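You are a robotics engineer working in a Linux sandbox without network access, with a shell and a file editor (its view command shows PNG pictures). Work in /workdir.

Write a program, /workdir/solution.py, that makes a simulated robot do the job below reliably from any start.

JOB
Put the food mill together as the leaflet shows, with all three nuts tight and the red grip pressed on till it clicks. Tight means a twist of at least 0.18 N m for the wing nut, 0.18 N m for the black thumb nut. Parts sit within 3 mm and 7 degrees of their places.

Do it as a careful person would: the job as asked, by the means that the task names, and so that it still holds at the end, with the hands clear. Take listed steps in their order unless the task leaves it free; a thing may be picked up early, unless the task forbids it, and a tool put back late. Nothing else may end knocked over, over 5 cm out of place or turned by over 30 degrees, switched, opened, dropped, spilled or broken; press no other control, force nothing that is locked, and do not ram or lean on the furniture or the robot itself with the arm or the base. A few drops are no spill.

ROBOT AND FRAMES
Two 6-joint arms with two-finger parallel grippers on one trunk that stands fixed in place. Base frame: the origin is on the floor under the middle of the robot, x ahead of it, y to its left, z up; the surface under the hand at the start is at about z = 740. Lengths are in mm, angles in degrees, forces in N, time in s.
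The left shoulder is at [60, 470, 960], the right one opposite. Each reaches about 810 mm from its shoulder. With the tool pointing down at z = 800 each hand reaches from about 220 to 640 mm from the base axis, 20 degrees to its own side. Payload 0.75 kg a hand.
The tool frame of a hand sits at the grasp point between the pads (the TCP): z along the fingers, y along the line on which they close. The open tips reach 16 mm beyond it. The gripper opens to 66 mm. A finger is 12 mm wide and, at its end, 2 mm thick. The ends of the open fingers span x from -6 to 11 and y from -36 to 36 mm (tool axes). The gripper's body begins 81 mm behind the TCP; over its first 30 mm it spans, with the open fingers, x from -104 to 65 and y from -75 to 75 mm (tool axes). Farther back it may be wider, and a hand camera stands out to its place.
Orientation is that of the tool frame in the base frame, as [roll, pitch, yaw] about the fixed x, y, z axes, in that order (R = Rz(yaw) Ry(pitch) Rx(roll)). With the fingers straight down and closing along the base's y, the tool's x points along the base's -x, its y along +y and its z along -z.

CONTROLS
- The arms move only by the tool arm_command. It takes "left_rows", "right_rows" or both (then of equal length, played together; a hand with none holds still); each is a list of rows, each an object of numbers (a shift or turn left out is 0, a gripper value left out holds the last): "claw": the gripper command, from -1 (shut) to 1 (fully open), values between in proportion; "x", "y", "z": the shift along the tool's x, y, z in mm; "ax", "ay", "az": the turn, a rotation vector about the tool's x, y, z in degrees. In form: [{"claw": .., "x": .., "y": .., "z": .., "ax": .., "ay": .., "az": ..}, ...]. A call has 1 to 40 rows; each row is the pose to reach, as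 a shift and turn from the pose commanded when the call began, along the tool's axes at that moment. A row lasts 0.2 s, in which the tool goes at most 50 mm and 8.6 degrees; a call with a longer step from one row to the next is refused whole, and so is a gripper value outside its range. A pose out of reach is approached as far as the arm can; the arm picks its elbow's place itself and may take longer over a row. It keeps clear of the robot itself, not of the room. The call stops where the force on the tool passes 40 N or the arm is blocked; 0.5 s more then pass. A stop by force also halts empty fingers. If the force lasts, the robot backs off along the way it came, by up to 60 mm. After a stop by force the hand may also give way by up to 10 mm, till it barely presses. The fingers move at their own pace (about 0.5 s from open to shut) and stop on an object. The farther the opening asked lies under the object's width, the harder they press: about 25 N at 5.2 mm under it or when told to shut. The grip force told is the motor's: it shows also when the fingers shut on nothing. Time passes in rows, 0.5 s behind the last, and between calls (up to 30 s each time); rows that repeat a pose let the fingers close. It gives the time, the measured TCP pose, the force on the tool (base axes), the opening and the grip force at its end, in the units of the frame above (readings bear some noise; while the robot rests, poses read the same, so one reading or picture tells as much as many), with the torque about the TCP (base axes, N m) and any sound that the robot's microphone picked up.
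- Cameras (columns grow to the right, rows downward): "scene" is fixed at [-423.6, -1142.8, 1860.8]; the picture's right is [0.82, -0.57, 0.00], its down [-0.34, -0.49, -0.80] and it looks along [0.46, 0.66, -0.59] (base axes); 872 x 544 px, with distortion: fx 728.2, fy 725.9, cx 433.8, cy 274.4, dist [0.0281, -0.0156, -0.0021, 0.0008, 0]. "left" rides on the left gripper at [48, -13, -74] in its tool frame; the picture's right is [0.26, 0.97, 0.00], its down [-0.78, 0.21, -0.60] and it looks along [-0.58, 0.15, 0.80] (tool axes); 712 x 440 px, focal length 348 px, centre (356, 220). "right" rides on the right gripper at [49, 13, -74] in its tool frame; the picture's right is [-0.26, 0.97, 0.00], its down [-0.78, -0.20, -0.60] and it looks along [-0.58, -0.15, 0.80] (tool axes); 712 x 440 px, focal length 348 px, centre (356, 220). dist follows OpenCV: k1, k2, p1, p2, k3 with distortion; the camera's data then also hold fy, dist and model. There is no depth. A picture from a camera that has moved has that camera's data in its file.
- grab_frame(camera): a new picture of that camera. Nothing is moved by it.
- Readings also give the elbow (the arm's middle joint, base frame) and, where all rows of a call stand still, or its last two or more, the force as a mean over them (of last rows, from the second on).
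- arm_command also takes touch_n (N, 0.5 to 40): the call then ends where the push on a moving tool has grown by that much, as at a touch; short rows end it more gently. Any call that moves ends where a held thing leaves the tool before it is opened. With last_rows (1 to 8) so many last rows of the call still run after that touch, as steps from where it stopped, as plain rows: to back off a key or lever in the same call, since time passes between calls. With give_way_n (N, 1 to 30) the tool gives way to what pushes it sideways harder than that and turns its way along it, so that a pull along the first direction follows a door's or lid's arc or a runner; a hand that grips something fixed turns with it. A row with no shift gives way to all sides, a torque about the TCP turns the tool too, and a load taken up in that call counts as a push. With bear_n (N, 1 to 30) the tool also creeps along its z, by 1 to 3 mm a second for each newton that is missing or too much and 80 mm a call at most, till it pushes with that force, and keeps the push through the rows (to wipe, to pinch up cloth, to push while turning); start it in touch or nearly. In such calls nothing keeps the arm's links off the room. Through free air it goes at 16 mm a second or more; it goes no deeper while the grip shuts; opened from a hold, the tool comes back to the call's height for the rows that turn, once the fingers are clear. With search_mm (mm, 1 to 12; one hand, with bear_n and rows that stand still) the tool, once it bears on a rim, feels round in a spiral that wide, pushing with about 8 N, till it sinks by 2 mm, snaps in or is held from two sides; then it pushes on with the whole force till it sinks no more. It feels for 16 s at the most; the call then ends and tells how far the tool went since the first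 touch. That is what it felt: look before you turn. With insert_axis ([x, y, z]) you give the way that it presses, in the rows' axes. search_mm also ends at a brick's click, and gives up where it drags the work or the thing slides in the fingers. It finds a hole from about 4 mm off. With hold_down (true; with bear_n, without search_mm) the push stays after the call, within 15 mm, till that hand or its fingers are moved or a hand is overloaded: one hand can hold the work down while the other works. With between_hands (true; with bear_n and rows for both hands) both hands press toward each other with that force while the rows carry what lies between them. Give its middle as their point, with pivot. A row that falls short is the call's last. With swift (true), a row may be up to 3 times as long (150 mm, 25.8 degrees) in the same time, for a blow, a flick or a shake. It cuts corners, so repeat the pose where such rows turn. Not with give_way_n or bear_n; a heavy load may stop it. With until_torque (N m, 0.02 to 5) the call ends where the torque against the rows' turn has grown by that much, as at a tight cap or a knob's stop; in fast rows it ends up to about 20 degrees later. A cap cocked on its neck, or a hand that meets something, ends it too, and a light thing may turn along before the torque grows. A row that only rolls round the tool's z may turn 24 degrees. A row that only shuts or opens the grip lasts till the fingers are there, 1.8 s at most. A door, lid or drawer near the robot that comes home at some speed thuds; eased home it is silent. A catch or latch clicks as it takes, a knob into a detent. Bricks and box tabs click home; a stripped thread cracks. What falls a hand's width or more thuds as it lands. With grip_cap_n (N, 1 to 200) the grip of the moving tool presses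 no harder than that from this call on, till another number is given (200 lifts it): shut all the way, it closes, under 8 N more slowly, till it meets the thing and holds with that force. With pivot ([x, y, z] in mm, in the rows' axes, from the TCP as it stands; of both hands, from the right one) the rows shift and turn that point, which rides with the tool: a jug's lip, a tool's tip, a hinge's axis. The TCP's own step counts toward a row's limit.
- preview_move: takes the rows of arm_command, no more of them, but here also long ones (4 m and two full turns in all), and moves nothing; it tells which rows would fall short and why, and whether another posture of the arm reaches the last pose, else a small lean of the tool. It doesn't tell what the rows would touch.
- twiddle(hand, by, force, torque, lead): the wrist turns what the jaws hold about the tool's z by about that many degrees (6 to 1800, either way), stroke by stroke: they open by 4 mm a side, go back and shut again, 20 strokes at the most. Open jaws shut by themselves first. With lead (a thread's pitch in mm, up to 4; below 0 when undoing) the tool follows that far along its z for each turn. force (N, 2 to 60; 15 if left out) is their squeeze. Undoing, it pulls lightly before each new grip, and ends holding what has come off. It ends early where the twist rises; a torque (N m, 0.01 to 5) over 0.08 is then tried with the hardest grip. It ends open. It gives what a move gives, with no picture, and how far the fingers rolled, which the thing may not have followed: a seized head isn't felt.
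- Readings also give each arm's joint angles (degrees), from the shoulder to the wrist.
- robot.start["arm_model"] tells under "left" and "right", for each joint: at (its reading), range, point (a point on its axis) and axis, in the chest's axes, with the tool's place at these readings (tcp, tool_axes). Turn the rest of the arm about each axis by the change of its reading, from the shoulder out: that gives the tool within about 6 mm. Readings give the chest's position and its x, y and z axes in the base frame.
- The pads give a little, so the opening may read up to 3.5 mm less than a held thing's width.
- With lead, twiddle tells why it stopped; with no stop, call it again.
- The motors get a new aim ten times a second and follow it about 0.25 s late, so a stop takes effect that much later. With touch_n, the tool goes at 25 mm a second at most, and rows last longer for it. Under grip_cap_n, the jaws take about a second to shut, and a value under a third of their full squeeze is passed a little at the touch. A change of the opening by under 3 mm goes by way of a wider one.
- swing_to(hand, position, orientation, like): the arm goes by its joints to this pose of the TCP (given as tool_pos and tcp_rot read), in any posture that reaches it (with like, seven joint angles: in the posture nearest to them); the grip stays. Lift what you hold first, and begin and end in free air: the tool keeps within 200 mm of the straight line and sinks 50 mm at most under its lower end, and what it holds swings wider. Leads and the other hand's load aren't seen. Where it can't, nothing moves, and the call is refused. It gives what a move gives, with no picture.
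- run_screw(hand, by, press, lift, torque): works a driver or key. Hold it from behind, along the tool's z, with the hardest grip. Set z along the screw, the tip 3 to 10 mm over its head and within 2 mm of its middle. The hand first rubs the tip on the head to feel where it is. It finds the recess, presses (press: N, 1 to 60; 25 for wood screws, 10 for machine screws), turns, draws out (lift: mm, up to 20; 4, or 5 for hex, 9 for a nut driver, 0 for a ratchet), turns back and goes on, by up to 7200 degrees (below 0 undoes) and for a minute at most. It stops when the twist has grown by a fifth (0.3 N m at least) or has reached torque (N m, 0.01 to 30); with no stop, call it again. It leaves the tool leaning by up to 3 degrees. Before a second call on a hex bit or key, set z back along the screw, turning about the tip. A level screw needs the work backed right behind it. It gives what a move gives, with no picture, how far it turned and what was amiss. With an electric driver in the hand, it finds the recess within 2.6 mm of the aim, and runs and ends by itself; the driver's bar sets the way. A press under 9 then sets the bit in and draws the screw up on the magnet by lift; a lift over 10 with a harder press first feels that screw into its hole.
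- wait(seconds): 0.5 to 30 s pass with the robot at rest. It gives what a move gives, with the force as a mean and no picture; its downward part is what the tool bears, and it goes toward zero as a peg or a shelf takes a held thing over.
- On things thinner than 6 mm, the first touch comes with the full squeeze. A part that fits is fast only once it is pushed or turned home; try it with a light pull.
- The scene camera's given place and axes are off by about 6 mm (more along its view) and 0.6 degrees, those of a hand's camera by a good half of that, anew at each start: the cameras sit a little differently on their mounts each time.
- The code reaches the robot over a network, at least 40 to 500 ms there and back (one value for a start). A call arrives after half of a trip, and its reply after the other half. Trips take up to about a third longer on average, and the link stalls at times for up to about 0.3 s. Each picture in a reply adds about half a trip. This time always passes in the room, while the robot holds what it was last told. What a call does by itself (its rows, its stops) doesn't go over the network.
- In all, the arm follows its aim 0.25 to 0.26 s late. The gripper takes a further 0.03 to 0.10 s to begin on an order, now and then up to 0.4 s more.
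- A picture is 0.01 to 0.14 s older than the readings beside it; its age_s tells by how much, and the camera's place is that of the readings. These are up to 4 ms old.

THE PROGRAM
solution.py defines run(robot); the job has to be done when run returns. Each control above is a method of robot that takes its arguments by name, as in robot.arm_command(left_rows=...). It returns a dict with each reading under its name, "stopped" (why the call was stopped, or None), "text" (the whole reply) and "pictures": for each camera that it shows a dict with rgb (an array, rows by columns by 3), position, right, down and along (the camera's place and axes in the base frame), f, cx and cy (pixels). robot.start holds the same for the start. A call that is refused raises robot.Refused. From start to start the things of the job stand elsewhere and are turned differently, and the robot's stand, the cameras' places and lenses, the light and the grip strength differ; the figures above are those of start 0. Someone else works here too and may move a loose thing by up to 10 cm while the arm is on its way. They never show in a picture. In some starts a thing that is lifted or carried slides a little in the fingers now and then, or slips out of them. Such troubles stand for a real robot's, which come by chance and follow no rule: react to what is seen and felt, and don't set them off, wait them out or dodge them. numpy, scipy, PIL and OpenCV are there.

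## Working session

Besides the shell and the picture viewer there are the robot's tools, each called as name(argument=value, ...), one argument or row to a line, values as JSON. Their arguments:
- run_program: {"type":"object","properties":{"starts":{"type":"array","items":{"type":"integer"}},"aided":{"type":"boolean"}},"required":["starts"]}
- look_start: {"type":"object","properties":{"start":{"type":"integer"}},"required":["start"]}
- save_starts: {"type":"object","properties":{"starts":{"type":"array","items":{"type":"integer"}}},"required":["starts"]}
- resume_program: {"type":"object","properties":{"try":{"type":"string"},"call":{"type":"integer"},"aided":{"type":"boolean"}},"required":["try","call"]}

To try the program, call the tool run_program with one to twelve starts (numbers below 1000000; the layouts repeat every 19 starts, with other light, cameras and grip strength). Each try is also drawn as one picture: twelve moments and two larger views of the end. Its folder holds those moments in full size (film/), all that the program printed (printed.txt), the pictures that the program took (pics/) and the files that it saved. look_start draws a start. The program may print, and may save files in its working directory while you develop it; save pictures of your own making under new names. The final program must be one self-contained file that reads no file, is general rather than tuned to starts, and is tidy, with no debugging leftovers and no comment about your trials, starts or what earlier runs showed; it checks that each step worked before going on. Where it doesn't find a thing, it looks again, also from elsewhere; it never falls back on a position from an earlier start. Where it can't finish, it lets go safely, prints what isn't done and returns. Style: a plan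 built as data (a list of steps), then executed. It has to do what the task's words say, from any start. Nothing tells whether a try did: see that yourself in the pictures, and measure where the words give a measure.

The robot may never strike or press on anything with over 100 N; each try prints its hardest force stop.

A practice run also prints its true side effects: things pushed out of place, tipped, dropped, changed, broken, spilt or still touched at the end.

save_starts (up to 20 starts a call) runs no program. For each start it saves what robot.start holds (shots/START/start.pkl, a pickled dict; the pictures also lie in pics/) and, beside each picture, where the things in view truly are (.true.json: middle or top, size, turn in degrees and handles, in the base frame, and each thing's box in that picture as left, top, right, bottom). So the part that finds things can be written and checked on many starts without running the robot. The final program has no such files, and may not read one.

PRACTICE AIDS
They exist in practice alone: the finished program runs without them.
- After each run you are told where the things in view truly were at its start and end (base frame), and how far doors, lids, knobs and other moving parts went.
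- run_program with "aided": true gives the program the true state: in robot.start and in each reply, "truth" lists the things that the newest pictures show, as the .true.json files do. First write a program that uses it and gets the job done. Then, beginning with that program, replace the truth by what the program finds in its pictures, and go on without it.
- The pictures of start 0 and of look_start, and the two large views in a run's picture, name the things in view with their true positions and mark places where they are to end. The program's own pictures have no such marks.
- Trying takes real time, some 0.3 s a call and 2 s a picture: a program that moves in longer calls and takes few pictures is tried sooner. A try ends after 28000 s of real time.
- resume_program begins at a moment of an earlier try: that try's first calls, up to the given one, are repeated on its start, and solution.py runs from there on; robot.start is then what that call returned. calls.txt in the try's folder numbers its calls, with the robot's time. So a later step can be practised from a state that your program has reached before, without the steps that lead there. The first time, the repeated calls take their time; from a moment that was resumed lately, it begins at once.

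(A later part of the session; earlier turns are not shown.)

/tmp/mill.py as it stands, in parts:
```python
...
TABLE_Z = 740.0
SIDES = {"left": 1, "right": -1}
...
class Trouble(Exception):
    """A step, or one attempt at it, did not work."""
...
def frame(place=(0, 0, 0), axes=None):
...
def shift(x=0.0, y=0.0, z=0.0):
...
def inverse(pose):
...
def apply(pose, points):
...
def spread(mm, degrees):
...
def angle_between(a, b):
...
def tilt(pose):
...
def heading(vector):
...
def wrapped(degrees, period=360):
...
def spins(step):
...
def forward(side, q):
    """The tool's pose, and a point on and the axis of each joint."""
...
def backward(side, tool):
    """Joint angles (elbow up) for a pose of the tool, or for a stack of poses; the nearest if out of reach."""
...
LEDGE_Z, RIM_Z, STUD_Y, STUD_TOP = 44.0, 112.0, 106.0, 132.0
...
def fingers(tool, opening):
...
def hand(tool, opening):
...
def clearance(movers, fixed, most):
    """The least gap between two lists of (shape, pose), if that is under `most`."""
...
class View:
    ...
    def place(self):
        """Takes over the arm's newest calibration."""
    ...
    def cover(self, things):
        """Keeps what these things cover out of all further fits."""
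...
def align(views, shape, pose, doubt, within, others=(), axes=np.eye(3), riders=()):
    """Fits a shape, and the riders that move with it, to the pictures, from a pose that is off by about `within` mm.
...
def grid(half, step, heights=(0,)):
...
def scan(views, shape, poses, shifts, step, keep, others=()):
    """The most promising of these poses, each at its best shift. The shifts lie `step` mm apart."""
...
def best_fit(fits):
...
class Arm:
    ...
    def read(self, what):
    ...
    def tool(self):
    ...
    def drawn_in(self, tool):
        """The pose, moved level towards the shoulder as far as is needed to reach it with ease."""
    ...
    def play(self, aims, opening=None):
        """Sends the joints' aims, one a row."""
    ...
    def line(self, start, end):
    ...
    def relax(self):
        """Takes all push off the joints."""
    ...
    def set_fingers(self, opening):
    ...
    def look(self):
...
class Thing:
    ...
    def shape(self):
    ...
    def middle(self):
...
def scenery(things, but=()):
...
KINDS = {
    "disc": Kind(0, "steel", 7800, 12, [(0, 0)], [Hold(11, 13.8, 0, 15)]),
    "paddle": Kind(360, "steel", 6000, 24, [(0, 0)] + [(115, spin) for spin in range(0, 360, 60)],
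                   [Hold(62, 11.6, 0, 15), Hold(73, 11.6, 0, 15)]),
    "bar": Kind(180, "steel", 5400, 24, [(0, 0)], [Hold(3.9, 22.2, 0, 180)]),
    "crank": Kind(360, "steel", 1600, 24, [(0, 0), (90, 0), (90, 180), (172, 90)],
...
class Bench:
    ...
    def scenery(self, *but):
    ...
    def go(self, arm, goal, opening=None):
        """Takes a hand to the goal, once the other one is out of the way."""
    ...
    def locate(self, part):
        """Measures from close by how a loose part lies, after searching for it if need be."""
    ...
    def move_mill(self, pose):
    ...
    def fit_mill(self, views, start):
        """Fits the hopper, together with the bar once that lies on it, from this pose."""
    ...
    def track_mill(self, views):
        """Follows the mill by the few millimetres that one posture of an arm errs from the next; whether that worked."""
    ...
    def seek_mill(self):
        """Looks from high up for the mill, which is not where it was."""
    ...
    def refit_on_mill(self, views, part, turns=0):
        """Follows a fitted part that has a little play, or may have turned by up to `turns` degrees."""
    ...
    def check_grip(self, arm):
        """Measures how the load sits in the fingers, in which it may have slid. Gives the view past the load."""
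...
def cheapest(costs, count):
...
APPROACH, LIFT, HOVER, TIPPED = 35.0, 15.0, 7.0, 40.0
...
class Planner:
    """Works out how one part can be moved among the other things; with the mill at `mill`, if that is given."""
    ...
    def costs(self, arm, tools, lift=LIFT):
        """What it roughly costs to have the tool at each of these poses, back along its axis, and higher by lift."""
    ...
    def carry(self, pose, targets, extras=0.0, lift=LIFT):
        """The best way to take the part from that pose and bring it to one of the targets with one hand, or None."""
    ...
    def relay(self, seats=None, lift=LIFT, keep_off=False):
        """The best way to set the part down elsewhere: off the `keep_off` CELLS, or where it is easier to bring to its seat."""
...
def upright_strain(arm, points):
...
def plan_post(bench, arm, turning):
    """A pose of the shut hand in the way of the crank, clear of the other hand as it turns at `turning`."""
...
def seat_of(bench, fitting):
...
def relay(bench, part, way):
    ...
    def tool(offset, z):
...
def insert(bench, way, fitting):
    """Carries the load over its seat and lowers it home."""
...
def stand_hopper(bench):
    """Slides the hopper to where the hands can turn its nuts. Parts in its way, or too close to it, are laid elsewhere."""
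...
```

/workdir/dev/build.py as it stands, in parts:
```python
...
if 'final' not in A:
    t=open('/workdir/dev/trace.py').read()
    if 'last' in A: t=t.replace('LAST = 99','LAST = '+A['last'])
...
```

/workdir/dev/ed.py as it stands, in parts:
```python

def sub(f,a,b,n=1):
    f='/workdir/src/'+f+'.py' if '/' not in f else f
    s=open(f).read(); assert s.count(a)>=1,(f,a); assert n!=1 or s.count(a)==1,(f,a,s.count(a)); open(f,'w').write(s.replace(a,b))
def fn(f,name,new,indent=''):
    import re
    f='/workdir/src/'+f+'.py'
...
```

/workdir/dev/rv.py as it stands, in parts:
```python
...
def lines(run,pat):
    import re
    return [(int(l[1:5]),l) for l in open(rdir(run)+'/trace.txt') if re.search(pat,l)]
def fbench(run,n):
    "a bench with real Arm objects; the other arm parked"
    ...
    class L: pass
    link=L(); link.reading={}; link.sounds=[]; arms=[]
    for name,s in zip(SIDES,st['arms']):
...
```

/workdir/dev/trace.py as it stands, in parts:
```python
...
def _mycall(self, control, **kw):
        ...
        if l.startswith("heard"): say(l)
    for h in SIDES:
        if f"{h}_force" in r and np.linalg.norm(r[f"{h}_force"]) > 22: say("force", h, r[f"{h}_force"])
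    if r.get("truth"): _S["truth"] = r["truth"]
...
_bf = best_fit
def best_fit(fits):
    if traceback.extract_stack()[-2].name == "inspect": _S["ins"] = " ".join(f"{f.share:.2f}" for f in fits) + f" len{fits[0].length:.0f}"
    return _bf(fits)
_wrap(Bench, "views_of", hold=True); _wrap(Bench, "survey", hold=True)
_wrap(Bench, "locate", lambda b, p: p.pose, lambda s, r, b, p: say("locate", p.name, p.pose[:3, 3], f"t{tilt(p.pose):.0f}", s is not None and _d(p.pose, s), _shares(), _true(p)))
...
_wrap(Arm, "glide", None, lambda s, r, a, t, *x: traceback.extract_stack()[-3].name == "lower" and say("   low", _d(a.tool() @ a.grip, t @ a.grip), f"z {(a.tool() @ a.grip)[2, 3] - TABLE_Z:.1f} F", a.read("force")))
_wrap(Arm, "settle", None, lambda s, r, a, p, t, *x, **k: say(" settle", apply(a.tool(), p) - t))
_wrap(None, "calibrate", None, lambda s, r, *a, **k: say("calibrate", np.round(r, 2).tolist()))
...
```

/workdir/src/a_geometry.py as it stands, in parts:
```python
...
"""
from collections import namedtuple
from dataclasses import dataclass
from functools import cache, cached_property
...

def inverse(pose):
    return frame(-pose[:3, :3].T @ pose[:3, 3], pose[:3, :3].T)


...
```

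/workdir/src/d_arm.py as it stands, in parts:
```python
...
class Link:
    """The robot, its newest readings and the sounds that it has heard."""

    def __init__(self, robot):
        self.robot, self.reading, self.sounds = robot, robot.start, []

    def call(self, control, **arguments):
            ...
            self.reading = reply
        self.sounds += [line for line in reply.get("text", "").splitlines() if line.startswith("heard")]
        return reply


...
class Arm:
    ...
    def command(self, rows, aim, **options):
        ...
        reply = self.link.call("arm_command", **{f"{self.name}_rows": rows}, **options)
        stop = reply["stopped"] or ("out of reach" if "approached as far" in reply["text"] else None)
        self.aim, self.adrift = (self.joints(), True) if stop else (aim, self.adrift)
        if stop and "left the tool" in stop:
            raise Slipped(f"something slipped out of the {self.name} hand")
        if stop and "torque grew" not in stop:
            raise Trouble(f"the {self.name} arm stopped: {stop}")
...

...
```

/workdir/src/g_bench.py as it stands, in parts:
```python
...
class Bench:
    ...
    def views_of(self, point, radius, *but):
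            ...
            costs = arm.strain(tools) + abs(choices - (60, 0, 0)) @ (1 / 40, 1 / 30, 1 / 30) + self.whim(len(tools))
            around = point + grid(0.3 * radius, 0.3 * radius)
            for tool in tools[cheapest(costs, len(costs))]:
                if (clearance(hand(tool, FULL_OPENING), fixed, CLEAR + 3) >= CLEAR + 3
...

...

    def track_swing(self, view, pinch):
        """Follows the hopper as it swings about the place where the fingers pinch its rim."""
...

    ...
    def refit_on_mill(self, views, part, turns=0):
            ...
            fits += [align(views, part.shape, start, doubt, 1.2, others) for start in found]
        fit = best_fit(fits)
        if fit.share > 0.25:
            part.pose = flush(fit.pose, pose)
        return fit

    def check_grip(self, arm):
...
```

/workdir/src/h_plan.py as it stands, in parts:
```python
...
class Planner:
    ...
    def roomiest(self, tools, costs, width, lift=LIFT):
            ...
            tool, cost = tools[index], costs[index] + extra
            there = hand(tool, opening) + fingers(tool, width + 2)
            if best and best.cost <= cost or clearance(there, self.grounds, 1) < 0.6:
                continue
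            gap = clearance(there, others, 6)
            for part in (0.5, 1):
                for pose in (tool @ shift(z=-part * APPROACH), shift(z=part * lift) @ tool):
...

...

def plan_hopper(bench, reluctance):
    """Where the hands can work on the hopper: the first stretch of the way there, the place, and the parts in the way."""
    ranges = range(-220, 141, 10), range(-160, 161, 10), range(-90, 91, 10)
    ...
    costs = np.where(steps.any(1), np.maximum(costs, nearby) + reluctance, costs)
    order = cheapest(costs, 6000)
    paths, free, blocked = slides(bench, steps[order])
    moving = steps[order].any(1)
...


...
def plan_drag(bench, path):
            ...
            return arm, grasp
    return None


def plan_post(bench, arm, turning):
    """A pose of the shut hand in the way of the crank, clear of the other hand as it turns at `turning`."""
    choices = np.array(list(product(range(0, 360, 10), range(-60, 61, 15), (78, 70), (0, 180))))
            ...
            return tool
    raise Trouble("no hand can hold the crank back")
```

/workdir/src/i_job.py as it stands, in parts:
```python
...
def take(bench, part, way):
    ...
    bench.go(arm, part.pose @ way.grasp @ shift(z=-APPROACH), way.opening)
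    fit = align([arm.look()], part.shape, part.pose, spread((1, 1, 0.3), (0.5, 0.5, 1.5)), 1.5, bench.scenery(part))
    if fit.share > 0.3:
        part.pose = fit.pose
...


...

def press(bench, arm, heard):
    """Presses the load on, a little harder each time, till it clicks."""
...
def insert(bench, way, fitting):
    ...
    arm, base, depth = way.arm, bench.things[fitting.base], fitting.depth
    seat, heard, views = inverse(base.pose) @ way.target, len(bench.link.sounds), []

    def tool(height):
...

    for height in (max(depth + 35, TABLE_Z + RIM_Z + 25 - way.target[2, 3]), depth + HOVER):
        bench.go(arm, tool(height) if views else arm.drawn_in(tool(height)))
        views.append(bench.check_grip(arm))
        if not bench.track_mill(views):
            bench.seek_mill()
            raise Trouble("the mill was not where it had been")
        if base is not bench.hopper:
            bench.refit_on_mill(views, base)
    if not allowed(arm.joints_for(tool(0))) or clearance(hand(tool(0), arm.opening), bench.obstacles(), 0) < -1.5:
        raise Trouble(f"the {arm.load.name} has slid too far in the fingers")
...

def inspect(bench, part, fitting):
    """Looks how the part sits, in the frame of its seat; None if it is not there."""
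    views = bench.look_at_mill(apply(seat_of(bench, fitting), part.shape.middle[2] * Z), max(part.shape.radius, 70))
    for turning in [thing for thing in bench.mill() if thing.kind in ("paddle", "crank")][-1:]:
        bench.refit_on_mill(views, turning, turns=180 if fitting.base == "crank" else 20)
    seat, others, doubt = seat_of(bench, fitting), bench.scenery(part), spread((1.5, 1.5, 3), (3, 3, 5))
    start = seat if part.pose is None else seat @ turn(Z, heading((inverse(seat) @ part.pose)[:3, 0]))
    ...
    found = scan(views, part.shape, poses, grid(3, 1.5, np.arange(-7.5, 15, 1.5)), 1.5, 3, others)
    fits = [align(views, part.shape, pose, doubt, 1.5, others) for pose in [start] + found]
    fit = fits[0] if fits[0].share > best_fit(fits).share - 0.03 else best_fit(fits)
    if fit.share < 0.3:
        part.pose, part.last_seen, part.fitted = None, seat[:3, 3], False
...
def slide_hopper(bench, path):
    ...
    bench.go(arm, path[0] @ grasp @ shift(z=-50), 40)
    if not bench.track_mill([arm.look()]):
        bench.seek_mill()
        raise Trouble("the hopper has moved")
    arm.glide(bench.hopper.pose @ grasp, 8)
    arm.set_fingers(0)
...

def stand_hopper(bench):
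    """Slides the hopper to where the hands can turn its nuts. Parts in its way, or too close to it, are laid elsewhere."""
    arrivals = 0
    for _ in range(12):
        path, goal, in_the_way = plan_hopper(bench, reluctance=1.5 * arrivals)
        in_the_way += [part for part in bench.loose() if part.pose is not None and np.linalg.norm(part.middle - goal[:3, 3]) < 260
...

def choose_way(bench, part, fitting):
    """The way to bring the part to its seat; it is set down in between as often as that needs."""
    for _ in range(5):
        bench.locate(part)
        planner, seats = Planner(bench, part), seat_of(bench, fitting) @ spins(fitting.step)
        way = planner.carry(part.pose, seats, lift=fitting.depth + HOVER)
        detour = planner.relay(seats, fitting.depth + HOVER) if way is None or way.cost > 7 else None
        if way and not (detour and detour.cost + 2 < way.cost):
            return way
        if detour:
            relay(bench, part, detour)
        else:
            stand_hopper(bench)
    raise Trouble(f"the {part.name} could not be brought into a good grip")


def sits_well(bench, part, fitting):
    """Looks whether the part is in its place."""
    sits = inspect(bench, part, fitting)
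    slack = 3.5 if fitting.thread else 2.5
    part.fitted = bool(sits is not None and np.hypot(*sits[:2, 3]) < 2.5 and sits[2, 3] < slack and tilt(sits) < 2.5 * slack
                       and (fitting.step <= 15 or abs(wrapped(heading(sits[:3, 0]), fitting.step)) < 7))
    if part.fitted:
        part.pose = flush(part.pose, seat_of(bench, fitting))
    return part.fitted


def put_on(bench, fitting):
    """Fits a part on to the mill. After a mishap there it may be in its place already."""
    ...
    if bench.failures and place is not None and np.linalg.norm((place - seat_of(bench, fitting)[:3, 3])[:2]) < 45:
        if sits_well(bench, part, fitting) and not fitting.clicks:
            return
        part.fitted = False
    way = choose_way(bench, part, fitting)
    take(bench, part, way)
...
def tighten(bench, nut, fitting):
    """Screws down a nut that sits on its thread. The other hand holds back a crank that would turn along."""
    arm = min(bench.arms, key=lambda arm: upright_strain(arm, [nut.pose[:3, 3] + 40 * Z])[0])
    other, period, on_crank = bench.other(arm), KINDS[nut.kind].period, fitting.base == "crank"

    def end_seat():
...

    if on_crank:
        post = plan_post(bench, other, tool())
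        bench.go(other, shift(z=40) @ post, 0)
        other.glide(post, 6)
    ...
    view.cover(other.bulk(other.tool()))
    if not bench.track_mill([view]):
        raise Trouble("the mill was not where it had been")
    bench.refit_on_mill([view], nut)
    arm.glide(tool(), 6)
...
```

```bash
cd /workdir; export OMP_NUM_THREADS=1; python - <<'E'
import sys; sys.path.insert(0,'dev')
from ed import *
sub('a_geometry','''def inverse(pose):
    return frame(-pose[:3, :3].T @ pose[:3, 3], pose[:3, :3].T)
''','''def inverse(pose):
    return np.linalg.inv(pose)
''')
E
python dev/ovs.py '031_start61:451,454' '031_start74:483*' 0.45
```

```text
(no output)
```

View /tmp/a.png

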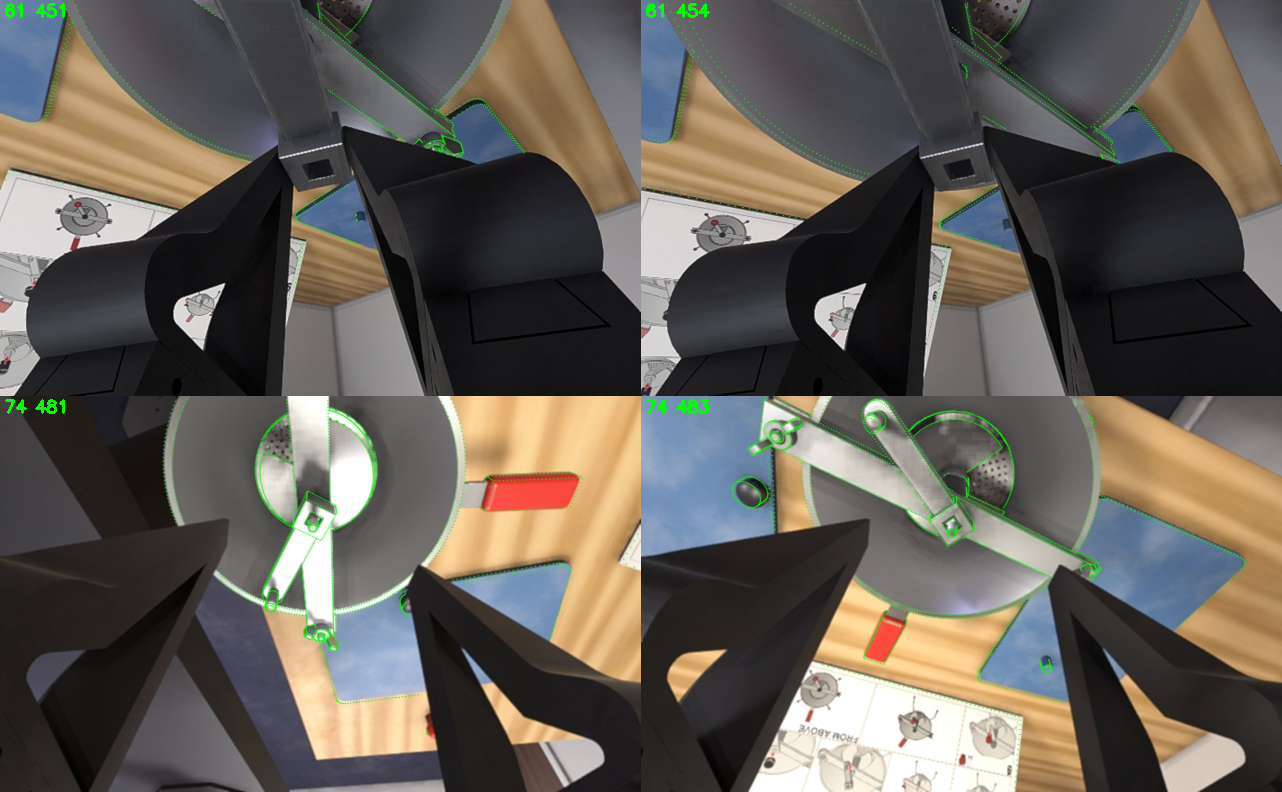

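```bash
cd /workdir; export OMP_NUM_THREADS=1; python - <<'E'
import sys; sys.path.insert(0,'dev')
from rv import *
R='031_start61'
vs=[]
for n in (451,454):
    b,v,held,d=rbench(R,n); v.cover(held); vs.append(v); print(n,np.degrees(d['joints']),d['tool'][:3,3],[ (t['name'][:9],t['centre'],t['yaw'],t['foot_top_z']) for t in d['truth'] if 'hopper' in t['name'] or 'mill crank' in t['name']])
    print('crank believed',apply(held[0][1],held[0][0].middle))
P=b.hopper.pose
for V in ([vs[0]],[vs[1]],vs):
    b.move_mill(P); r=b.track_mill(V); f=b.fit_mill(V,b.hopper.pose); print(r,dd(b.hopper.pose,P),round(f.share,2),round(f.length))
b.move_mill(P)
cv2.imwrite('/tmp/a.png',np.vstack([draw(v,b.scenery())[:420,:,::-1] for v in vs]))
E
```

```text
451 [57.23 41.74 51.48 -1.42 67.5   1.14] [392.11  44.12 941.68] [('food mill', [358.0, 41.0, 806.0], 91.0, [740.0, 872.0]), ('mill cran', [373.0, 16.0, 934.0], -125.0, [921.0, 947.0])]
crank believed [374.37  18.31 934.91]
454 [56.56 41.18 57.72 -0.7  60.12  1.15] [396.24  41.9  916.68] [('food mill', [358.0, 41.0, 806.0], 91.0, [740.0, 872.0]), ('mill cran', [377.0, 14.0, 906.0], -126.0, [893.0, 918.0])]
crank believed [378.48  16.71 909.29]
True [-0.01 -0.01  0.    0.01 -0.   -0.  ] 0.79 1483
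True [ 0.4   0.55  2.01  0.01 -0.15  0.11] 0.77 1655
False [-0.  0.  0.  0.  0.  0.] 0.41 3089
```

View /tmp/a.png

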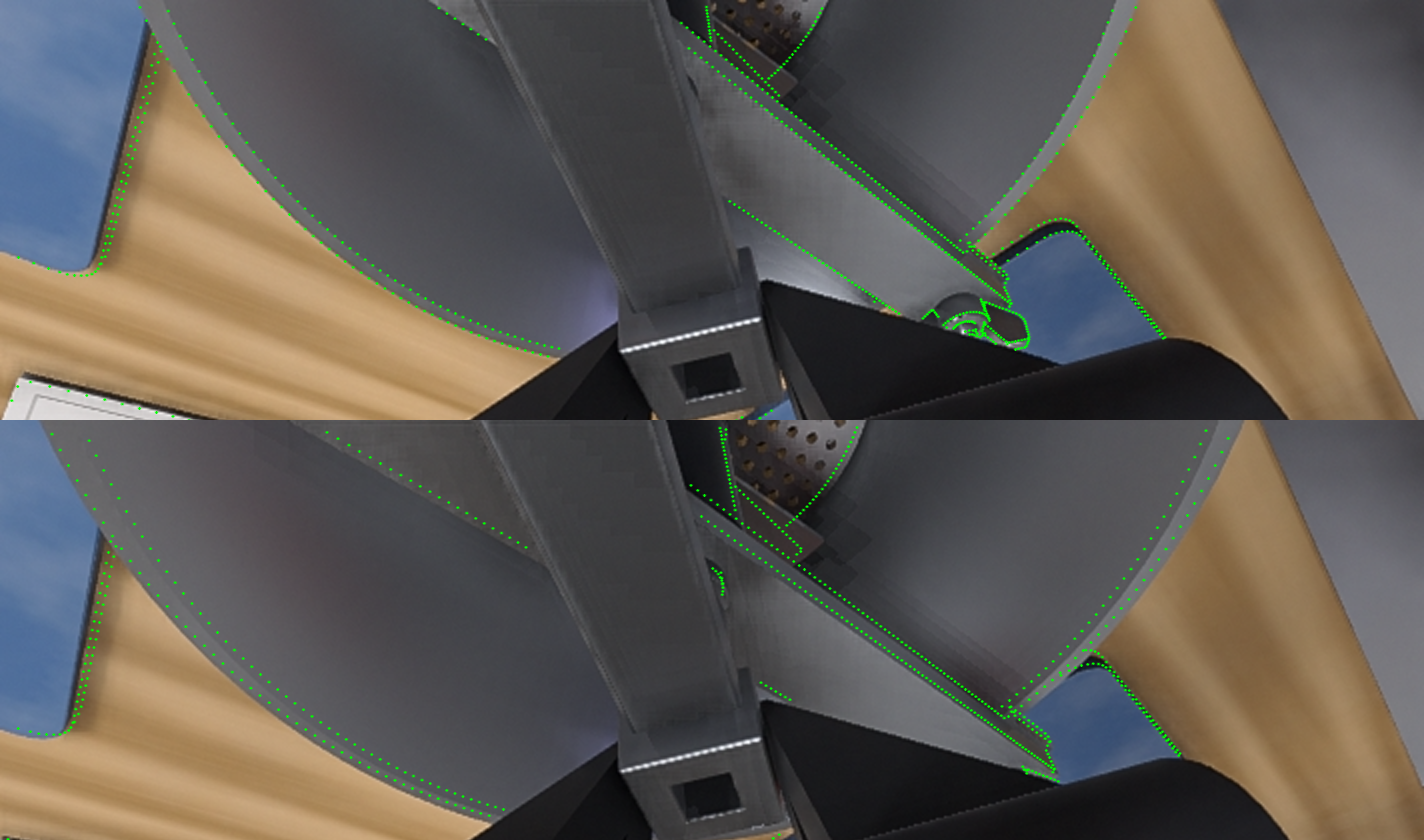

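```bash
cd /workdir; grep -H -B3 "left the tool\|gone from" runs/*/trace.txt | cut -c1-190 | head -50; grep -l "left the tool" runs/*/printed.txt; ls runs | wc -l; grep -h " grip o" runs/03*/trace.txt runs/02*/trace.txt | python -c "
import sys,re,numpy as np
n=0
for l in sys.stdin:
    v=np.array(re.findall(r'\[([^\]]*)\]',l)[1].split(),float); n+=1
    if abs(v[:3]).max()>3 or abs(v[3:]).max()>5: print(l.strip()[:120])
print(n)"
```

```text
runs/027_start9/trace.txt-[  92  184s] take disc left cost 0.2 hold 11 tilt 1->0 open 30/30 to [402.9  58.7 784.7] t0
runs/027_start9/trace.txt-[  95  190s]  settle [0.5 0.2 0.1]
runs/027_start9/trace.txt-[  98  194s]  grip o12.5 [ 0.1 -0.1  0.  -0.   0.2  0. ] 0.84 0.84 0.82 len631
runs/027_start9/trace.txt:[ 100  197s] STOP stopped in row 1 (left hand): the held thing left the tool; the commanded pose is now the measured one
--
runs/027_start9/trace.txt-[ 163  295s] take paddle left cost 0.2 hold 62 tilt 0->0 open 28/28 to [402.2  59.2 787.2] t0
runs/027_start9/trace.txt-[ 167  302s]  settle [ 0.1  0.6 -0.2]
runs/027_start9/trace.txt-[ 170  306s]  grip o10.9 [-0.5 -0.   0.4  0.2  0.4 -0.3] 0.76 0.77 0.69 len732
runs/027_start9/trace.txt:[ 172  309s] STOP stopped in row 1 (left hand): the held thing left the tool; the commanded pose is now the measured one
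--
runs/027_start9/trace.txt-[ 508  898s] TROUBLE Trouble('the right arm stopped: stopped in row 6 (right hand): the force on the tool passed its limit at 40 N (the readings are from after the 
runs/027_start9/trace.txt-[ 509  900s] force right [11.8, 21.1, -13.8]
runs/027_start9/trace.txt-[ 511  903s] force right [8.1, 15.8, -13.1]
runs/027_start9/trace.txt:[ 512  906s] STOP stopped in row 13 (right hand): the held thing left the tool; the commanded pose is now the measured one
--
runs/028_start48/trace.txt-[ 231  520s] take paddle left cost 0.2 hold 62 tilt 7->7 open 28/28 to [413.8  29.6 786.8] t0
runs/028_start48/trace.txt-[ 235  530s]  settle [ 0.4  0.4 -0. ]
runs/028_start48/trace.txt-[ 238  534s]  grip o10.6 [-0.3 -0.   0.5 -0.1  0.3 -0.7] 0.69 0.70 0.57 0.56 len1161
runs/028_start48/trace.txt:[ 239  537s] STOP stopped in row 7 (left hand): the held thing left the tool; the commanded pose is now the measured one
runs/010_start0/printed.txt
63
[  89  181s]  grip o12.5 [-0.4  0.2  4.2  1.3  0.2 -0.7] 0.16 0.76 0.76 0.65 len714
[ 337  672s]  grip o30.7 [-1.4 -0.1  3.4 -0.6  9.8  0. ] 0.29 0.60 0.57 0.60 len494Traceback (most recent call last):
  File "<string>", line 5, in <module>
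    v=np.array(re.findall(r'\[([^\]]*)\]',l)[1].split(),float); n+=1
               ~~~~~~~~~~~~~~~~~~~~~~~~~~~~~^^^
IndexError: list index out of range
```

```bash
cd /workdir; export OMP_NUM_THREADS=1; python - <<'E'
import sys; sys.path.insert(0,'dev')
from ed import *
# A
sub('i_job','''    fit = align([arm.look()], part.shape, part.pose, spread((1, 1, 0.3), (0.5, 0.5, 1.5)), 1.5, bench.scenery(part))
    if fit.share > 0.3:''','''    views, others, doubt = [arm.look()], bench.scenery(part), spread((1, 1, 0.3), (0.5, 0.5, 1.5))
    starts = [part.pose] + scan(views, part.shape, [part.pose], grid(6, 1, (-1.5, 0, 1.5)), 1, 1, others)
    fit = best_fit([align(views, part.shape, start, doubt, 1.5, others) for start in starts])
    if fit.share > 0.3:''')
# B
sub('h_plan','''            there = hand(tool, opening) + fingers(tool, width + 2)
            if best and best.cost <= cost or clearance(there, self.grounds, 1) < 0.6:
                continue
            gap = clearance(there, others, 6)
''','''            opened, shut = hand(tool, opening), fingers(tool, width + 2)
            if best and best.cost <= cost or clearance(opened + shut, self.grounds, 1) < 0.6:
                continue
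            gap = clearance(opened, others, clearance(shut, others, 4.5) + 1.5)
''')
sub('h_plan','''def plan_hopper(bench, reluctance):
    """Where the hands can work on the hopper: the first stretch of the way there, the place, and the parts in the way."""''',
'''def plan_hopper(bench, reluctance, shunned):
    """Where the hands can work on the hopper: the first stretch of the way there, the place, and the parts in the way.

    reluctance is what it costs to move it at all; it is kept away from the shunned poses.
    """''')
sub('h_plan','''    order = cheapest(costs, 6000)
''','''    for pose in shunned:
        costs[(abs(goals - pose)[:, :2] < (0.35, 0.35, 1, 30)).all((1, 2))] += 20
    order = cheapest(costs, 6000)
''')
sub('i_job','''def stand_hopper(bench):
    """Slides the hopper to where the hands can turn its nuts. Parts in its way, or too close to it, are laid elsewhere."""
    arrivals = 0
    for _ in range(12):
        path, goal, in_the_way = plan_hopper(bench, reluctance=1.5 * arrivals)''','''def stand_hopper(bench, elsewhere=False):
    """Slides the hopper to where the hands can turn its nuts. Parts in its way, or too close to it, are laid elsewhere."""
    arrivals, shunned = 0, [bench.hopper.pose] * elsewhere
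    for _ in range(12):
        path, goal, in_the_way = plan_hopper(bench, 1.5 * arrivals, shunned)''')
fn('i_job','choose_way','''
def choose_way(bench, part, fitting):
    """The way to bring the part to its seat; it is set down in between, or the mill is moved, as often as that needs."""
    relayed = False
    for _ in range(6):
        bench.locate(part)
        planner, seats = Planner(bench, part), seat_of(bench, fitting) @ spins(fitting.step)
        way = planner.carry(part.pose, seats, lift=fitting.depth + HOVER)
        hopeful = not relayed or tilt(part.pose) > 6
        detour = planner.relay(seats, fitting.depth + HOVER) if hopeful and (way is None or way.cost > 7) else None
        relayed = detour is not None
        if way and not (detour and detour.cost + 2 < way.cost):
            return way
        if detour:
            relay(bench, part, detour)
        else:
            stand_hopper(bench, elsewhere=True)
    raise Trouble(f"the {part.name} could not be brought into a good grip")
''')
# single-view tracking in insert, crank may have turned
sub('i_job','''    seat, heard, views = inverse(base.pose) @ way.target, len(bench.link.sounds), []
''','''    seat, heard = inverse(base.pose) @ way.target, len(bench.link.sounds)
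''')
sub('i_job','''    for height in (max(depth + 35, TABLE_Z + RIM_Z + 25 - way.target[2, 3]), depth + HOVER):
        bench.go(arm, tool(height) if views else arm.drawn_in(tool(height)))
        views.append(bench.check_grip(arm))
        if not bench.track_mill(views):
            bench.seek_mill()
            raise Trouble("the mill was not where it had been")
        if base is not bench.hopper:
            bench.refit_on_mill(views, base)
''','''    for height in (max(depth + 35, TABLE_Z + RIM_Z + 25 - way.target[2, 3]), depth + HOVER):
        bench.go(arm, arm.drawn_in(tool(height)) if height > depth + HOVER else tool(height))
        view = bench.check_grip(arm)
        bench.follow_mill(view)
        if base is not bench.hopper:
            bench.refit_on_mill([view], base, turns=12 * (base.kind == "crank"))
''')
sub('i_job','''    if not bench.track_mill([arm.look()]):
        bench.seek_mill()
        raise Trouble("the hopper has moved")
''','''    bench.follow_mill(arm.look())
''')
sub('i_job','''    if not bench.track_mill([view]):
        raise Trouble("the mill was not where it had been")
''','''    bench.follow_mill(view)
''')
sub('g_bench','''    def track_swing(self, view, pinch):''','''    def follow_mill(self, view):
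        """Makes sure that the mill is where it should be before a hand comes close."""
        if not self.track_mill([view]):
            self.seek_mill()
            raise Trouble("the mill was not where it had been")

    def track_swing(self, view, pinch):''')
E
grep -n "plan_hopper" dev/*.py | head
```

```text
(no output)
```

```bash
cd /workdir; export OMP_NUM_THREADS=1; python - <<'E'
import sys; sys.path.insert(0,'dev')
from ed import *
sub('c_vision','''def best_fit(fits):
    return max(fits, key=lambda fit: fit.share)
''','''def best_fit(fits, lead=0.0):
    """The best of the fits; the first has a lead over the others."""
    return max(fits, key=lambda fit: fit.share + lead * (fit is fits[0]))
''')
sub('g_bench','''        fit = best_fit(fits)
        if fit.share > 0.25:
            part.pose = flush(fit.pose, pose)
        return fit
''','''        fit = best_fit(fits, lead=0.04)
        if fit.share > 0.25:
            part.pose = flush(fit.pose, pose)
''')
sub('i_job','''    fits = [align(views, part.shape, pose, doubt, 1.5, others) for pose in [start] + found]
    fit = fits[0] if fits[0].share > best_fit(fits).share - 0.03 else best_fit(fits)
''','''    fit = best_fit([align(views, part.shape, pose, doubt, 1.5, others) for pose in [start] + found], lead=0.03)
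''')
sub('i_job','''def inspect(bench, part, fitting):
    """Looks how the part sits, in the frame of its seat; None if it is not there."""
    views = bench.look_at_mill(apply(seat_of(bench, fitting), part.shape.middle[2] * Z), max(part.shape.radius, 70))
    for turning in [thing for thing in bench.mill() if thing.kind in ("paddle", "crank")][-1:]:
        bench.refit_on_mill(views, turning, turns=180 if fitting.base == "crank" else 20)
''','''def look_at_seat(bench, part, fitting):
    """Views of the part's seat, in which the mill and what may have turned on it are found anew."""
    views = bench.look_at_mill(apply(seat_of(bench, fitting), part.shape.middle[2] * Z), max(part.shape.radius, 70))
    for turning in [thing for thing in bench.mill() if thing.kind in ("paddle", "crank")][-1:]:
        bench.refit_on_mill(views, turning, turns=180 if fitting.base != "hopper" else 20)
    return views


def inspect(bench, part, fitting):
    """Looks how the part sits, in the frame of its seat; None if it is not there."""
    views = look_at_seat(bench, part, fitting)
''')
fn('i_job','press','''
def press(bench, arm, opening):
    """Presses the load on, a little harder each time, till it clicks. In between it is let go, to settle on its pin."""
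    for steps in (6, 9, 12):
        for _ in range(steps):
            if bench.link.clicked:
                return
            arm.play([backward(arm.side, shift(z=-1.3) @ forward(arm.side, arm.aim)[0])])
        if not bench.link.clicked:
            arm.relax()
            arm.set_fingers(opening)
            arm.set_fingers(0)
    if not bench.link.clicked:
        raise Trouble(f"the {arm.load.name} did not click")
''')
sub('i_job','''    seat, heard = inverse(base.pose) @ way.target, len(bench.link.sounds)
''','''    seat, bench.link.clicked = inverse(base.pose) @ way.target, False
''')
sub('i_job','press(bench, arm, heard)','press(bench, arm, way.release)')
sub('d_arm','''    """The robot, its newest readings and the sounds that it has heard."""''','''    """The robot, its newest readings, and whether a snap fit was last heard to close rather than to pop open."""''')
sub('d_arm','self.robot, self.reading, self.sounds = robot, robot.start, []','self.robot, self.reading, self.clicked = robot, robot.start, False')
sub('d_arm','''        self.sounds += [line for line in reply.get("text", "").splitlines() if line.startswith("heard")]
''','''        for sound in re.findall(r"snap|click|pop", "".join(re.findall(r"^heard.*", reply.get("text", ""), re.MULTILINE))):
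            self.clicked = sound != "pop"
''')
sub('a_geometry','from collections import namedtuple\n','import re\nfrom collections import namedtuple\n')
sub('d_arm','''        stop = reply["stopped"] or ("out of reach" if "approached as far" in reply["text"] else None)
        self.aim, self.adrift = (self.joints(), True) if stop else (aim, self.adrift)
''','''        stop = reply["stopped"] or ("out of reach" if "approached as far" in reply["text"] else None)
        moved = not np.allclose(aim, self.aim)
        self.aim, self.adrift = (self.joints(), True) if stop else (aim, self.adrift)
        stop = stop if moved else reply["stopped"]
''')
fn('i_job','sits_well','''
def sits_well(bench, part, fitting):
    """Looks whether the part is in its place."""
    sits = inspect(bench, part, fitting)
    off, high = (4, 7) if fitting.clicks else (2.5, 3.5) if fitting.thread else (2.5, 2.5)
    part.fitted = bool(sits is not None and np.hypot(*sits[:2, 3]) < off and sits[2, 3] < high and tilt(sits) < 2.5 * high
                       and (fitting.step <= 15 or abs(wrapped(heading(sits[:3, 0]), fitting.step)) < 7)
                       and (bench.link.clicked or not fitting.clicks))
    if part.fitted:
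        part.pose = flush(part.pose, seat_of(bench, fitting))
    return part.fitted
''')
sub('i_job','''        if sits_well(bench, part, fitting) and not fitting.clicks:
            return
        part.fitted = False
''','''        if sits_well(bench, part, fitting):
            return
    elif bench.failures:
        look_at_seat(bench, part, fitting)
''')
# tighten: plan first, move the mill if need be
sub('i_job','''    arm = min(bench.arms, key=lambda arm: upright_strain(arm, [nut.pose[:3, 3] + 40 * Z])[0])
    other, period, on_crank = bench.other(arm), KINDS[nut.kind].period, fitting.base == "crank"
''','''    period, on_crank = KINDS[nut.kind].period, fitting.base == "crank"
''')
sub('i_job','''    if on_crank:
        post = plan_post(bench, other, tool())
        bench.go(''','''    for elsewhere in (False, True, True):
        if elsewhere:
            stand_hopper(bench, elsewhere)
        strains = [upright_strain(arm, [nut.pose[:3, 3] + 40 * Z])[0] for arm in bench.arms]
        arm, other = (bench.arms[k] for k in np.argsort(strains))
        post = plan_post(bench, other, tool()) if on_crank else None
        if np.isfinite(min(strains)) and not (on_crank and post is None):
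            break
    else:
        raise Trouble(f"the hands can't get at the {nut.name}")
    if on_crank:
        bench.go(''')
sub('h_plan','''    raise Trouble("no hand can hold the crank back")
''','''    return None
''')
sub('h_plan','''clear of the other hand as it turns at `turning`."""''','''clear of the other hand as it turns at `turning`; or None."""''')
# parallax
sub('g_bench','''            around = point + grid(0.3 * radius, 0.3 * radius)
''','''            around, eyes = point + grid(0.3 * radius, 0.3 * radius), (tools @ arm.mount())[:, :3, 3]
            costs += sum((40 - angle_between(eyes - point, view.eye - point)).clip(0) / 6 for view in views)
''')
s=open('dev/trace.py').read()
s=s.replace('''def best_fit(fits):''','def best_fit(fits, **k):').replace('return _bf(fits)','return _bf(fits, **k)')
s=s.replace('''    for h in SIDES:
        if f"{h}_force"''','''    if "approached as far" in r.get("text", ""): say("FAR", [l for l in r["text"].splitlines() if "approached as far" in l][0][:400])
    for h in SIDES:
        if f"{h}_force"''')
s=s.replace('''_wrap(Arm, "settle"''','''_wrap(Arm, "play", None, lambda s, r, a, *x: traceback.extract_stack()[-3].name == "press" and say("   press", (a.tool() @ a.grip)[:3, 3], f"t{tilt(a.tool() @ a.grip):.1f} o{a.opening:.1f} F", a.read("force"), a.read("wrist_torque")))
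_wrap(Arm, "settle"''')
s=s.replace('''_wrap(Bench, "views_of", hold=True)''','''_wrap(Bench, "views_of", None, lambda s, r, b, p, *a: len(r) < 2 and say(" views", len(r)) or len(r) == 2 and angle_between(r[0].eye - p, r[1].eye - p) < 30 and say(f" parallax {angle_between(r[0].eye - p, r[1].eye - p):.0f}"), hold=True)''')
open('dev/trace.py','w').write(s)
E
sed -i 's/link.sounds=\[\]/link.clicked=False/' dev/rv.py; grep -n "sounds\|plan_hopper\|stand_hopper" dev/mock.py dev/pl.py; sed -n '/def views_of/,/return views/p' src/g_bench.py; cat dev/pl.py
```

```text
    def views_of(self, point, radius, *but):
        """Close views from two sides of what lies within radius of the point."""
        arm = self.nearest(point)
        arm = self.other(arm) if arm.load else arm
        azimuth, fixed, views = heading(point - shoulder(arm.side)), self.obstacles(), []
        cover = self.uprights(*but)
        for side in (-1, 1) if arm.side * arm.joints()[5] > 0 else (1, -1):
            choices = np.array(list(product(range(20, 160, 20), range(0, 60, 12), 55 + 0.7 * radius + np.array([0, 30, 70, 130]))))
            tools = np.array([frame(point) @ pointing(azimuth, pitch) @ turn(Z, side * roll) @ shift(x=0.4 * back - 18, z=-back)
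                              for roll, pitch, back in choices])
            costs = arm.strain(tools) + abs(choices - (60, 0, 0)) @ (1 / 40, 1 / 30, 1 / 30) + self.whim(len(tools))
            around, eyes = point + grid(0.3 * radius, 0.3 * radius), (tools @ arm.mount())[:, :3, 3]
            costs += sum((40 - angle_between(eyes - point, view.eye - point)).clip(0) / 6 for view in views)
            for tool in tools[cheapest(costs, len(costs))]:
                if (clearance(hand(tool, FULL_OPENING), fixed, CLEAR + 3) >= CLEAR + 3
                        and hidden(around, (tool @ arm.mount())[:3, 3], cover).mean() < 0.3):
                    self.go(arm, tool, FULL_OPENING)
                    views.append(arm.look())
                    break
        return views
from mock import *
def desc(w):
    if w is None: return 'None'
    t=w.start@w.grasp; e=w.target@w.grasp
    return f"{w.arm.name[0]} c{w.cost:.1f} h{w.hold.height:.0f} tilt{tilt(t@DOWN):.0f}->{tilt(e@DOWN):.0f} o{w.opening:.0f}/{w.release:.0f} to{w.target[:2,3].round()} t{tilt(w.target):.0f}"
def f(k,b=None):
    b=b or bench(k); out=[f'== {k}']; T0=time.time()
    def log(s): out.append(f'{time.time()-T0:5.1f} {s}')
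    def relay(b,p,w):
        log(f'RELAY {p.name} @{p.pose[:2,3].round()} t{tilt(p.pose):.0f}: {desc(w)}')
        if w is None: raise Trouble('STUCK')
        p.pose=w.target if tilt(w.target)>40 else laid(p.shape,levelled(w.target),apply(w.target,p.shape.middle),b.boards())
    def slide(b,path):
        log(f'SLIDE {path[0,:2,3].round()} {heading(path[0,:3,0]):.0f} -> {path[-1,:2,3].round()} {heading(path[-1,:3,0]):.0f}'); b.move_mill(path[-1])
    class Done(Exception): pass
    def take(b,p,w):
        log(f'{p.name} @{p.pose[:2,3].round()} t{tilt(p.pose):.0f}: {desc(w)}'); p.pose,p.fitted=w.target,True; raise Done
    mill.relay,mill.slide_hopper,mill.take=relay,slide,take; b.locate=lambda p:None
    try:
        for s in PLAN[1:-1]:
            try: s.action(b,*s.fittings)
            except Done: pass
            if s.action is screw_on:
                F=s.fittings[0]; n=b.things[F.part]; n.pose=n.pose@shift(z=-F.thread)
                st=[upright_strain(a,[n.pose[:3,3]+40*Z])[0] for a in b.arms]; arm=b.arms[np.argmin(st)]
                log(f'  turn {arm.name} {min(st):.1f}')
                if F.base=='crank':
                    t=plan_post(b,b.other(arm),frame(n.pose[:3,3]+23*Z)@DOWN); log(f'  post {t[:3,3].round()} strain {b.other(arm).strain(t[None])[0]:.1f}')
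    except Exception as e:
        import traceback; log('FAIL '+(repr(e) if isinstance(e,Trouble) else traceback.format_exc()[-500:]))
    print('\n'.join(out),flush=True)
if __name__=='__main__': par(f,[int(a) for a in sys.argv[1:]] or KS)
```

```bash
cd /workdir; export OMP_NUM_THREADS=1 OPENBLAS_NUM_THREADS=1; python - <<'E'
import sys; sys.path.insert(0,'dev')
from ed import *
sub('i_job','turns=180 if fitting.base != "hopper" else 20','turns=180 if turning.kind == "crank" or bench.failures > 1 else 20')
E
grep -h "heard" runs/*/trace.txt | sed 's/.*heard/heard/' | sort | uniq -c; python dev/pl.py 2>&1 | grep -c . ; python dev/pl.py 4 11 12 18 2>&1 | cut -c1-130
```

```text
      4 heard: snap
254
== 4
  1.1 RELAY crank @[516. -25.] t11: r c3.3 h7 tilt24->35 o36/36 to[ 642. -321.] t0
  1.6 SLIDE [560. 125.] -179 -> [410.  55.] -179
  2.2 disc @[625. 447.] t1: l c0.3 h11 tilt6->7 o30/30 to[410.  55.] t0
  2.8 paddle @[478. 487.] t22: l c0.3 h62 tilt22->0 o28/28 to[410.  55.] t0
  3.1 sleeve @[340. 268.] t1: l c0.2 h31 tilt1->0 o38/38 to[410.  55.] t0
  3.3 bar @[ 519. -229.] t3: r c3.3 h4 tilt28->28 o38/38 to[410.  55.] t0
  5.2 first wing nut @[ 397. -321.] t3: r c4.4 h10 tilt47->49 o47/47 to[408. 161.] t0
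  5.2   turn left 0.0
  5.4 second wing nut @[ 602. -130.] t1: r c1.4 h4 tilt22->21 o30/30 to[412. -51.] t0
  5.4   turn right 0.0
  5.4 crank @[ 642. -321.] t0: r c1.3 h7 tilt21->21 o36/36 to[410.  55.] t0
  5.7 thumb nut @[ 579. -269.] t34: r c1.1 h8 tilt20->21 o42/42 to[410.  55.] t0
  5.7   turn left 0.0
  5.8   post [351.  19. 882.] strain 0.3
  6.0 grip @[ 518. -327.] t2: r c0.2 h27 tilt6->7 o43/43 to[377.  -4.] t0
== 11
  1.4 SLIDE [515. 132.] -90 -> [385. 102.] -40
  2.5 disc @[380. 426.] t0: l c0.2 h11 tilt0->0 o30/30 to[385. 102.] t0
  3.1 paddle @[606. 297.] t0: l c0.3 h62 tilt7->7 o28/28 to[385. 102.] t0
  3.6 sleeve @[503. 548.] t1: l c0.2 h31 tilt1->0 o38/38 to[385. 102.] t0
  3.8 bar @[ 399. -257.] t3: r c4.1 h4 tilt28->28 o38/38 to[385. 102.] t0
  4.8 first wing nut @[ 407. -100.] t1: r c0.6 h4 tilt7->7 o30/30 to[317.  21.] t0
  4.8   turn left 0.0
  7.4 RELAY second wing nut @[296. -33.] t0: r c6.2 h10 tilt28->28 o47/47 to[ 275. -100.] t0
  7.6 second wing nut @[ 275. -100.] t0: l c1.3 h4 tilt14->14 o30/30 to[454. 183.] t0
  7.6   turn left 0.0
  7.9 crank @[ 609. -220.] t1: r c2.4 h7 tilt35->35 o36/36 to[385. 102.] t0
  8.1 thumb nut @[ 586. -326.] t2: r c1.7 h8 tilt26->28 o42/42 to[385. 102.] t0
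  8.1   turn left 0.0
  8.2   post [385.  33. 882.] strain 0.3
  8.3 grip @[328. -94.] t0: l c0.7 h27 tilt21->21 o43/43 to[397. 169.] t0
== 12
  0.9 SLIDE [401. 156.] -2 -> [371. 216.] -2
  1.5 RELAY crank @[441.  -1.] t27: l c3.2 h12 tilt21->7 o36/36 to[471. 367.] t0
  2.1 SLIDE [371. 216.] -2 -> [361.  96.] -2
  2.7 disc @[316. 370.] t0: l c0.2 h11 tilt0->0 o30/30 to[361.  96.] t0
  3.0 paddle @[567. 440.] t0: l c0.2 h62 tilt0->0 o28/28 to[361.  96.] t0
  3.3 sleeve @[423. 453.] t1: l c0.2 h31 tilt1->0 o38/38 to[361.  96.] t0
  3.4 bar @[ 422. -271.] t4: r c2.0 h4 tilt25->28 o38/38 to[361.  96.] t0
  4.5 first wing nut @[ 589. -191.] t1: r c1.4 h10 tilt15->14 o47/47 to[357. -10.] t0
  4.5   turn right 0.0
  4.7 second wing nut @[486. -65.] t1: r c6.7 h7 tilt50->49 o30/30 to[365. 202.] t0
  4.7   turn left 0.0
  4.8 crank @[471. 367.] t0: l c0.3 h7 tilt0->0 o36/36 to[361.  96.] t0
  4.9 thumb nut @[280. -18.] t1: r c2.2 h8 tilt36->35 o42/42 to[361.  96.] t0
  4.9   turn left 0.0
  5.1   post [394.  34. 877.] strain 0.1
  5.2 grip @[283. -95.] t0: l c0.5 h27 tilt14->14 o43/43 to[426.  76.] t0
== 18
  1.1 RELAY crank @[331.  20.] t1: r c1.1 h7 tilt7->7 o36/36 to[ 504. -183.] t0
  2.6 RELAY grip @[322.  97.] t1: l c0.8 h27 tilt1->0 o43/43 to[425. 325.] t0
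  3.1 SLIDE [565.  49.] 179 -> [355.  49.] 179
  3.7 disc @[309. 269.] t0: l c0.2 h11 tilt0->0 o30/30 to[355.  49.] t0
  3.9 paddle @[515. 448.] t12: l c0.2 h62 tilt12->0 o28/28 to[355.  49.] t0
  4.3 sleeve @[376. 401.] t1: l c0.2 h31 tilt1->0 o38/38 to[355.  49.] t0
  4.3 bar @[ 501. -402.] t0: r c1.7 h4 tilt14->14 o38/38 to[355.  49.] t0
  5.4 first wing nut @[ 349. -159.] t0: r c3.3 h4 tilt35->35 o30/30 to[357. 155.] t0
  5.4   turn left 0.0
  5.7 second wing nut @[ 389. -273.] t1: r c0.5 h4 tilt1->0 o30/30 to[353. -57.] t0
  5.7   turn right 0.0
  5.8 crank @[ 504. -183.] t0: r c0.7 h7 tilt14->14 o36/36 to[355.  49.] t0
  5.9 thumb nut @[ 414. -104.] t3: r c0.5 h8 tilt15->14 o42/42 to[355.  49.] t0
  5.9   turn left 0.0
  6.1   post [389. -12. 877.] strain 0.0
  6.2 grip @[425. 325.] t0: l c0.3 h27 tilt7->7 o43/43 to[354. -19.] t0
```

```bash
cd /workdir; python dev/build.py attempts=4
```

```text
(no output)
```

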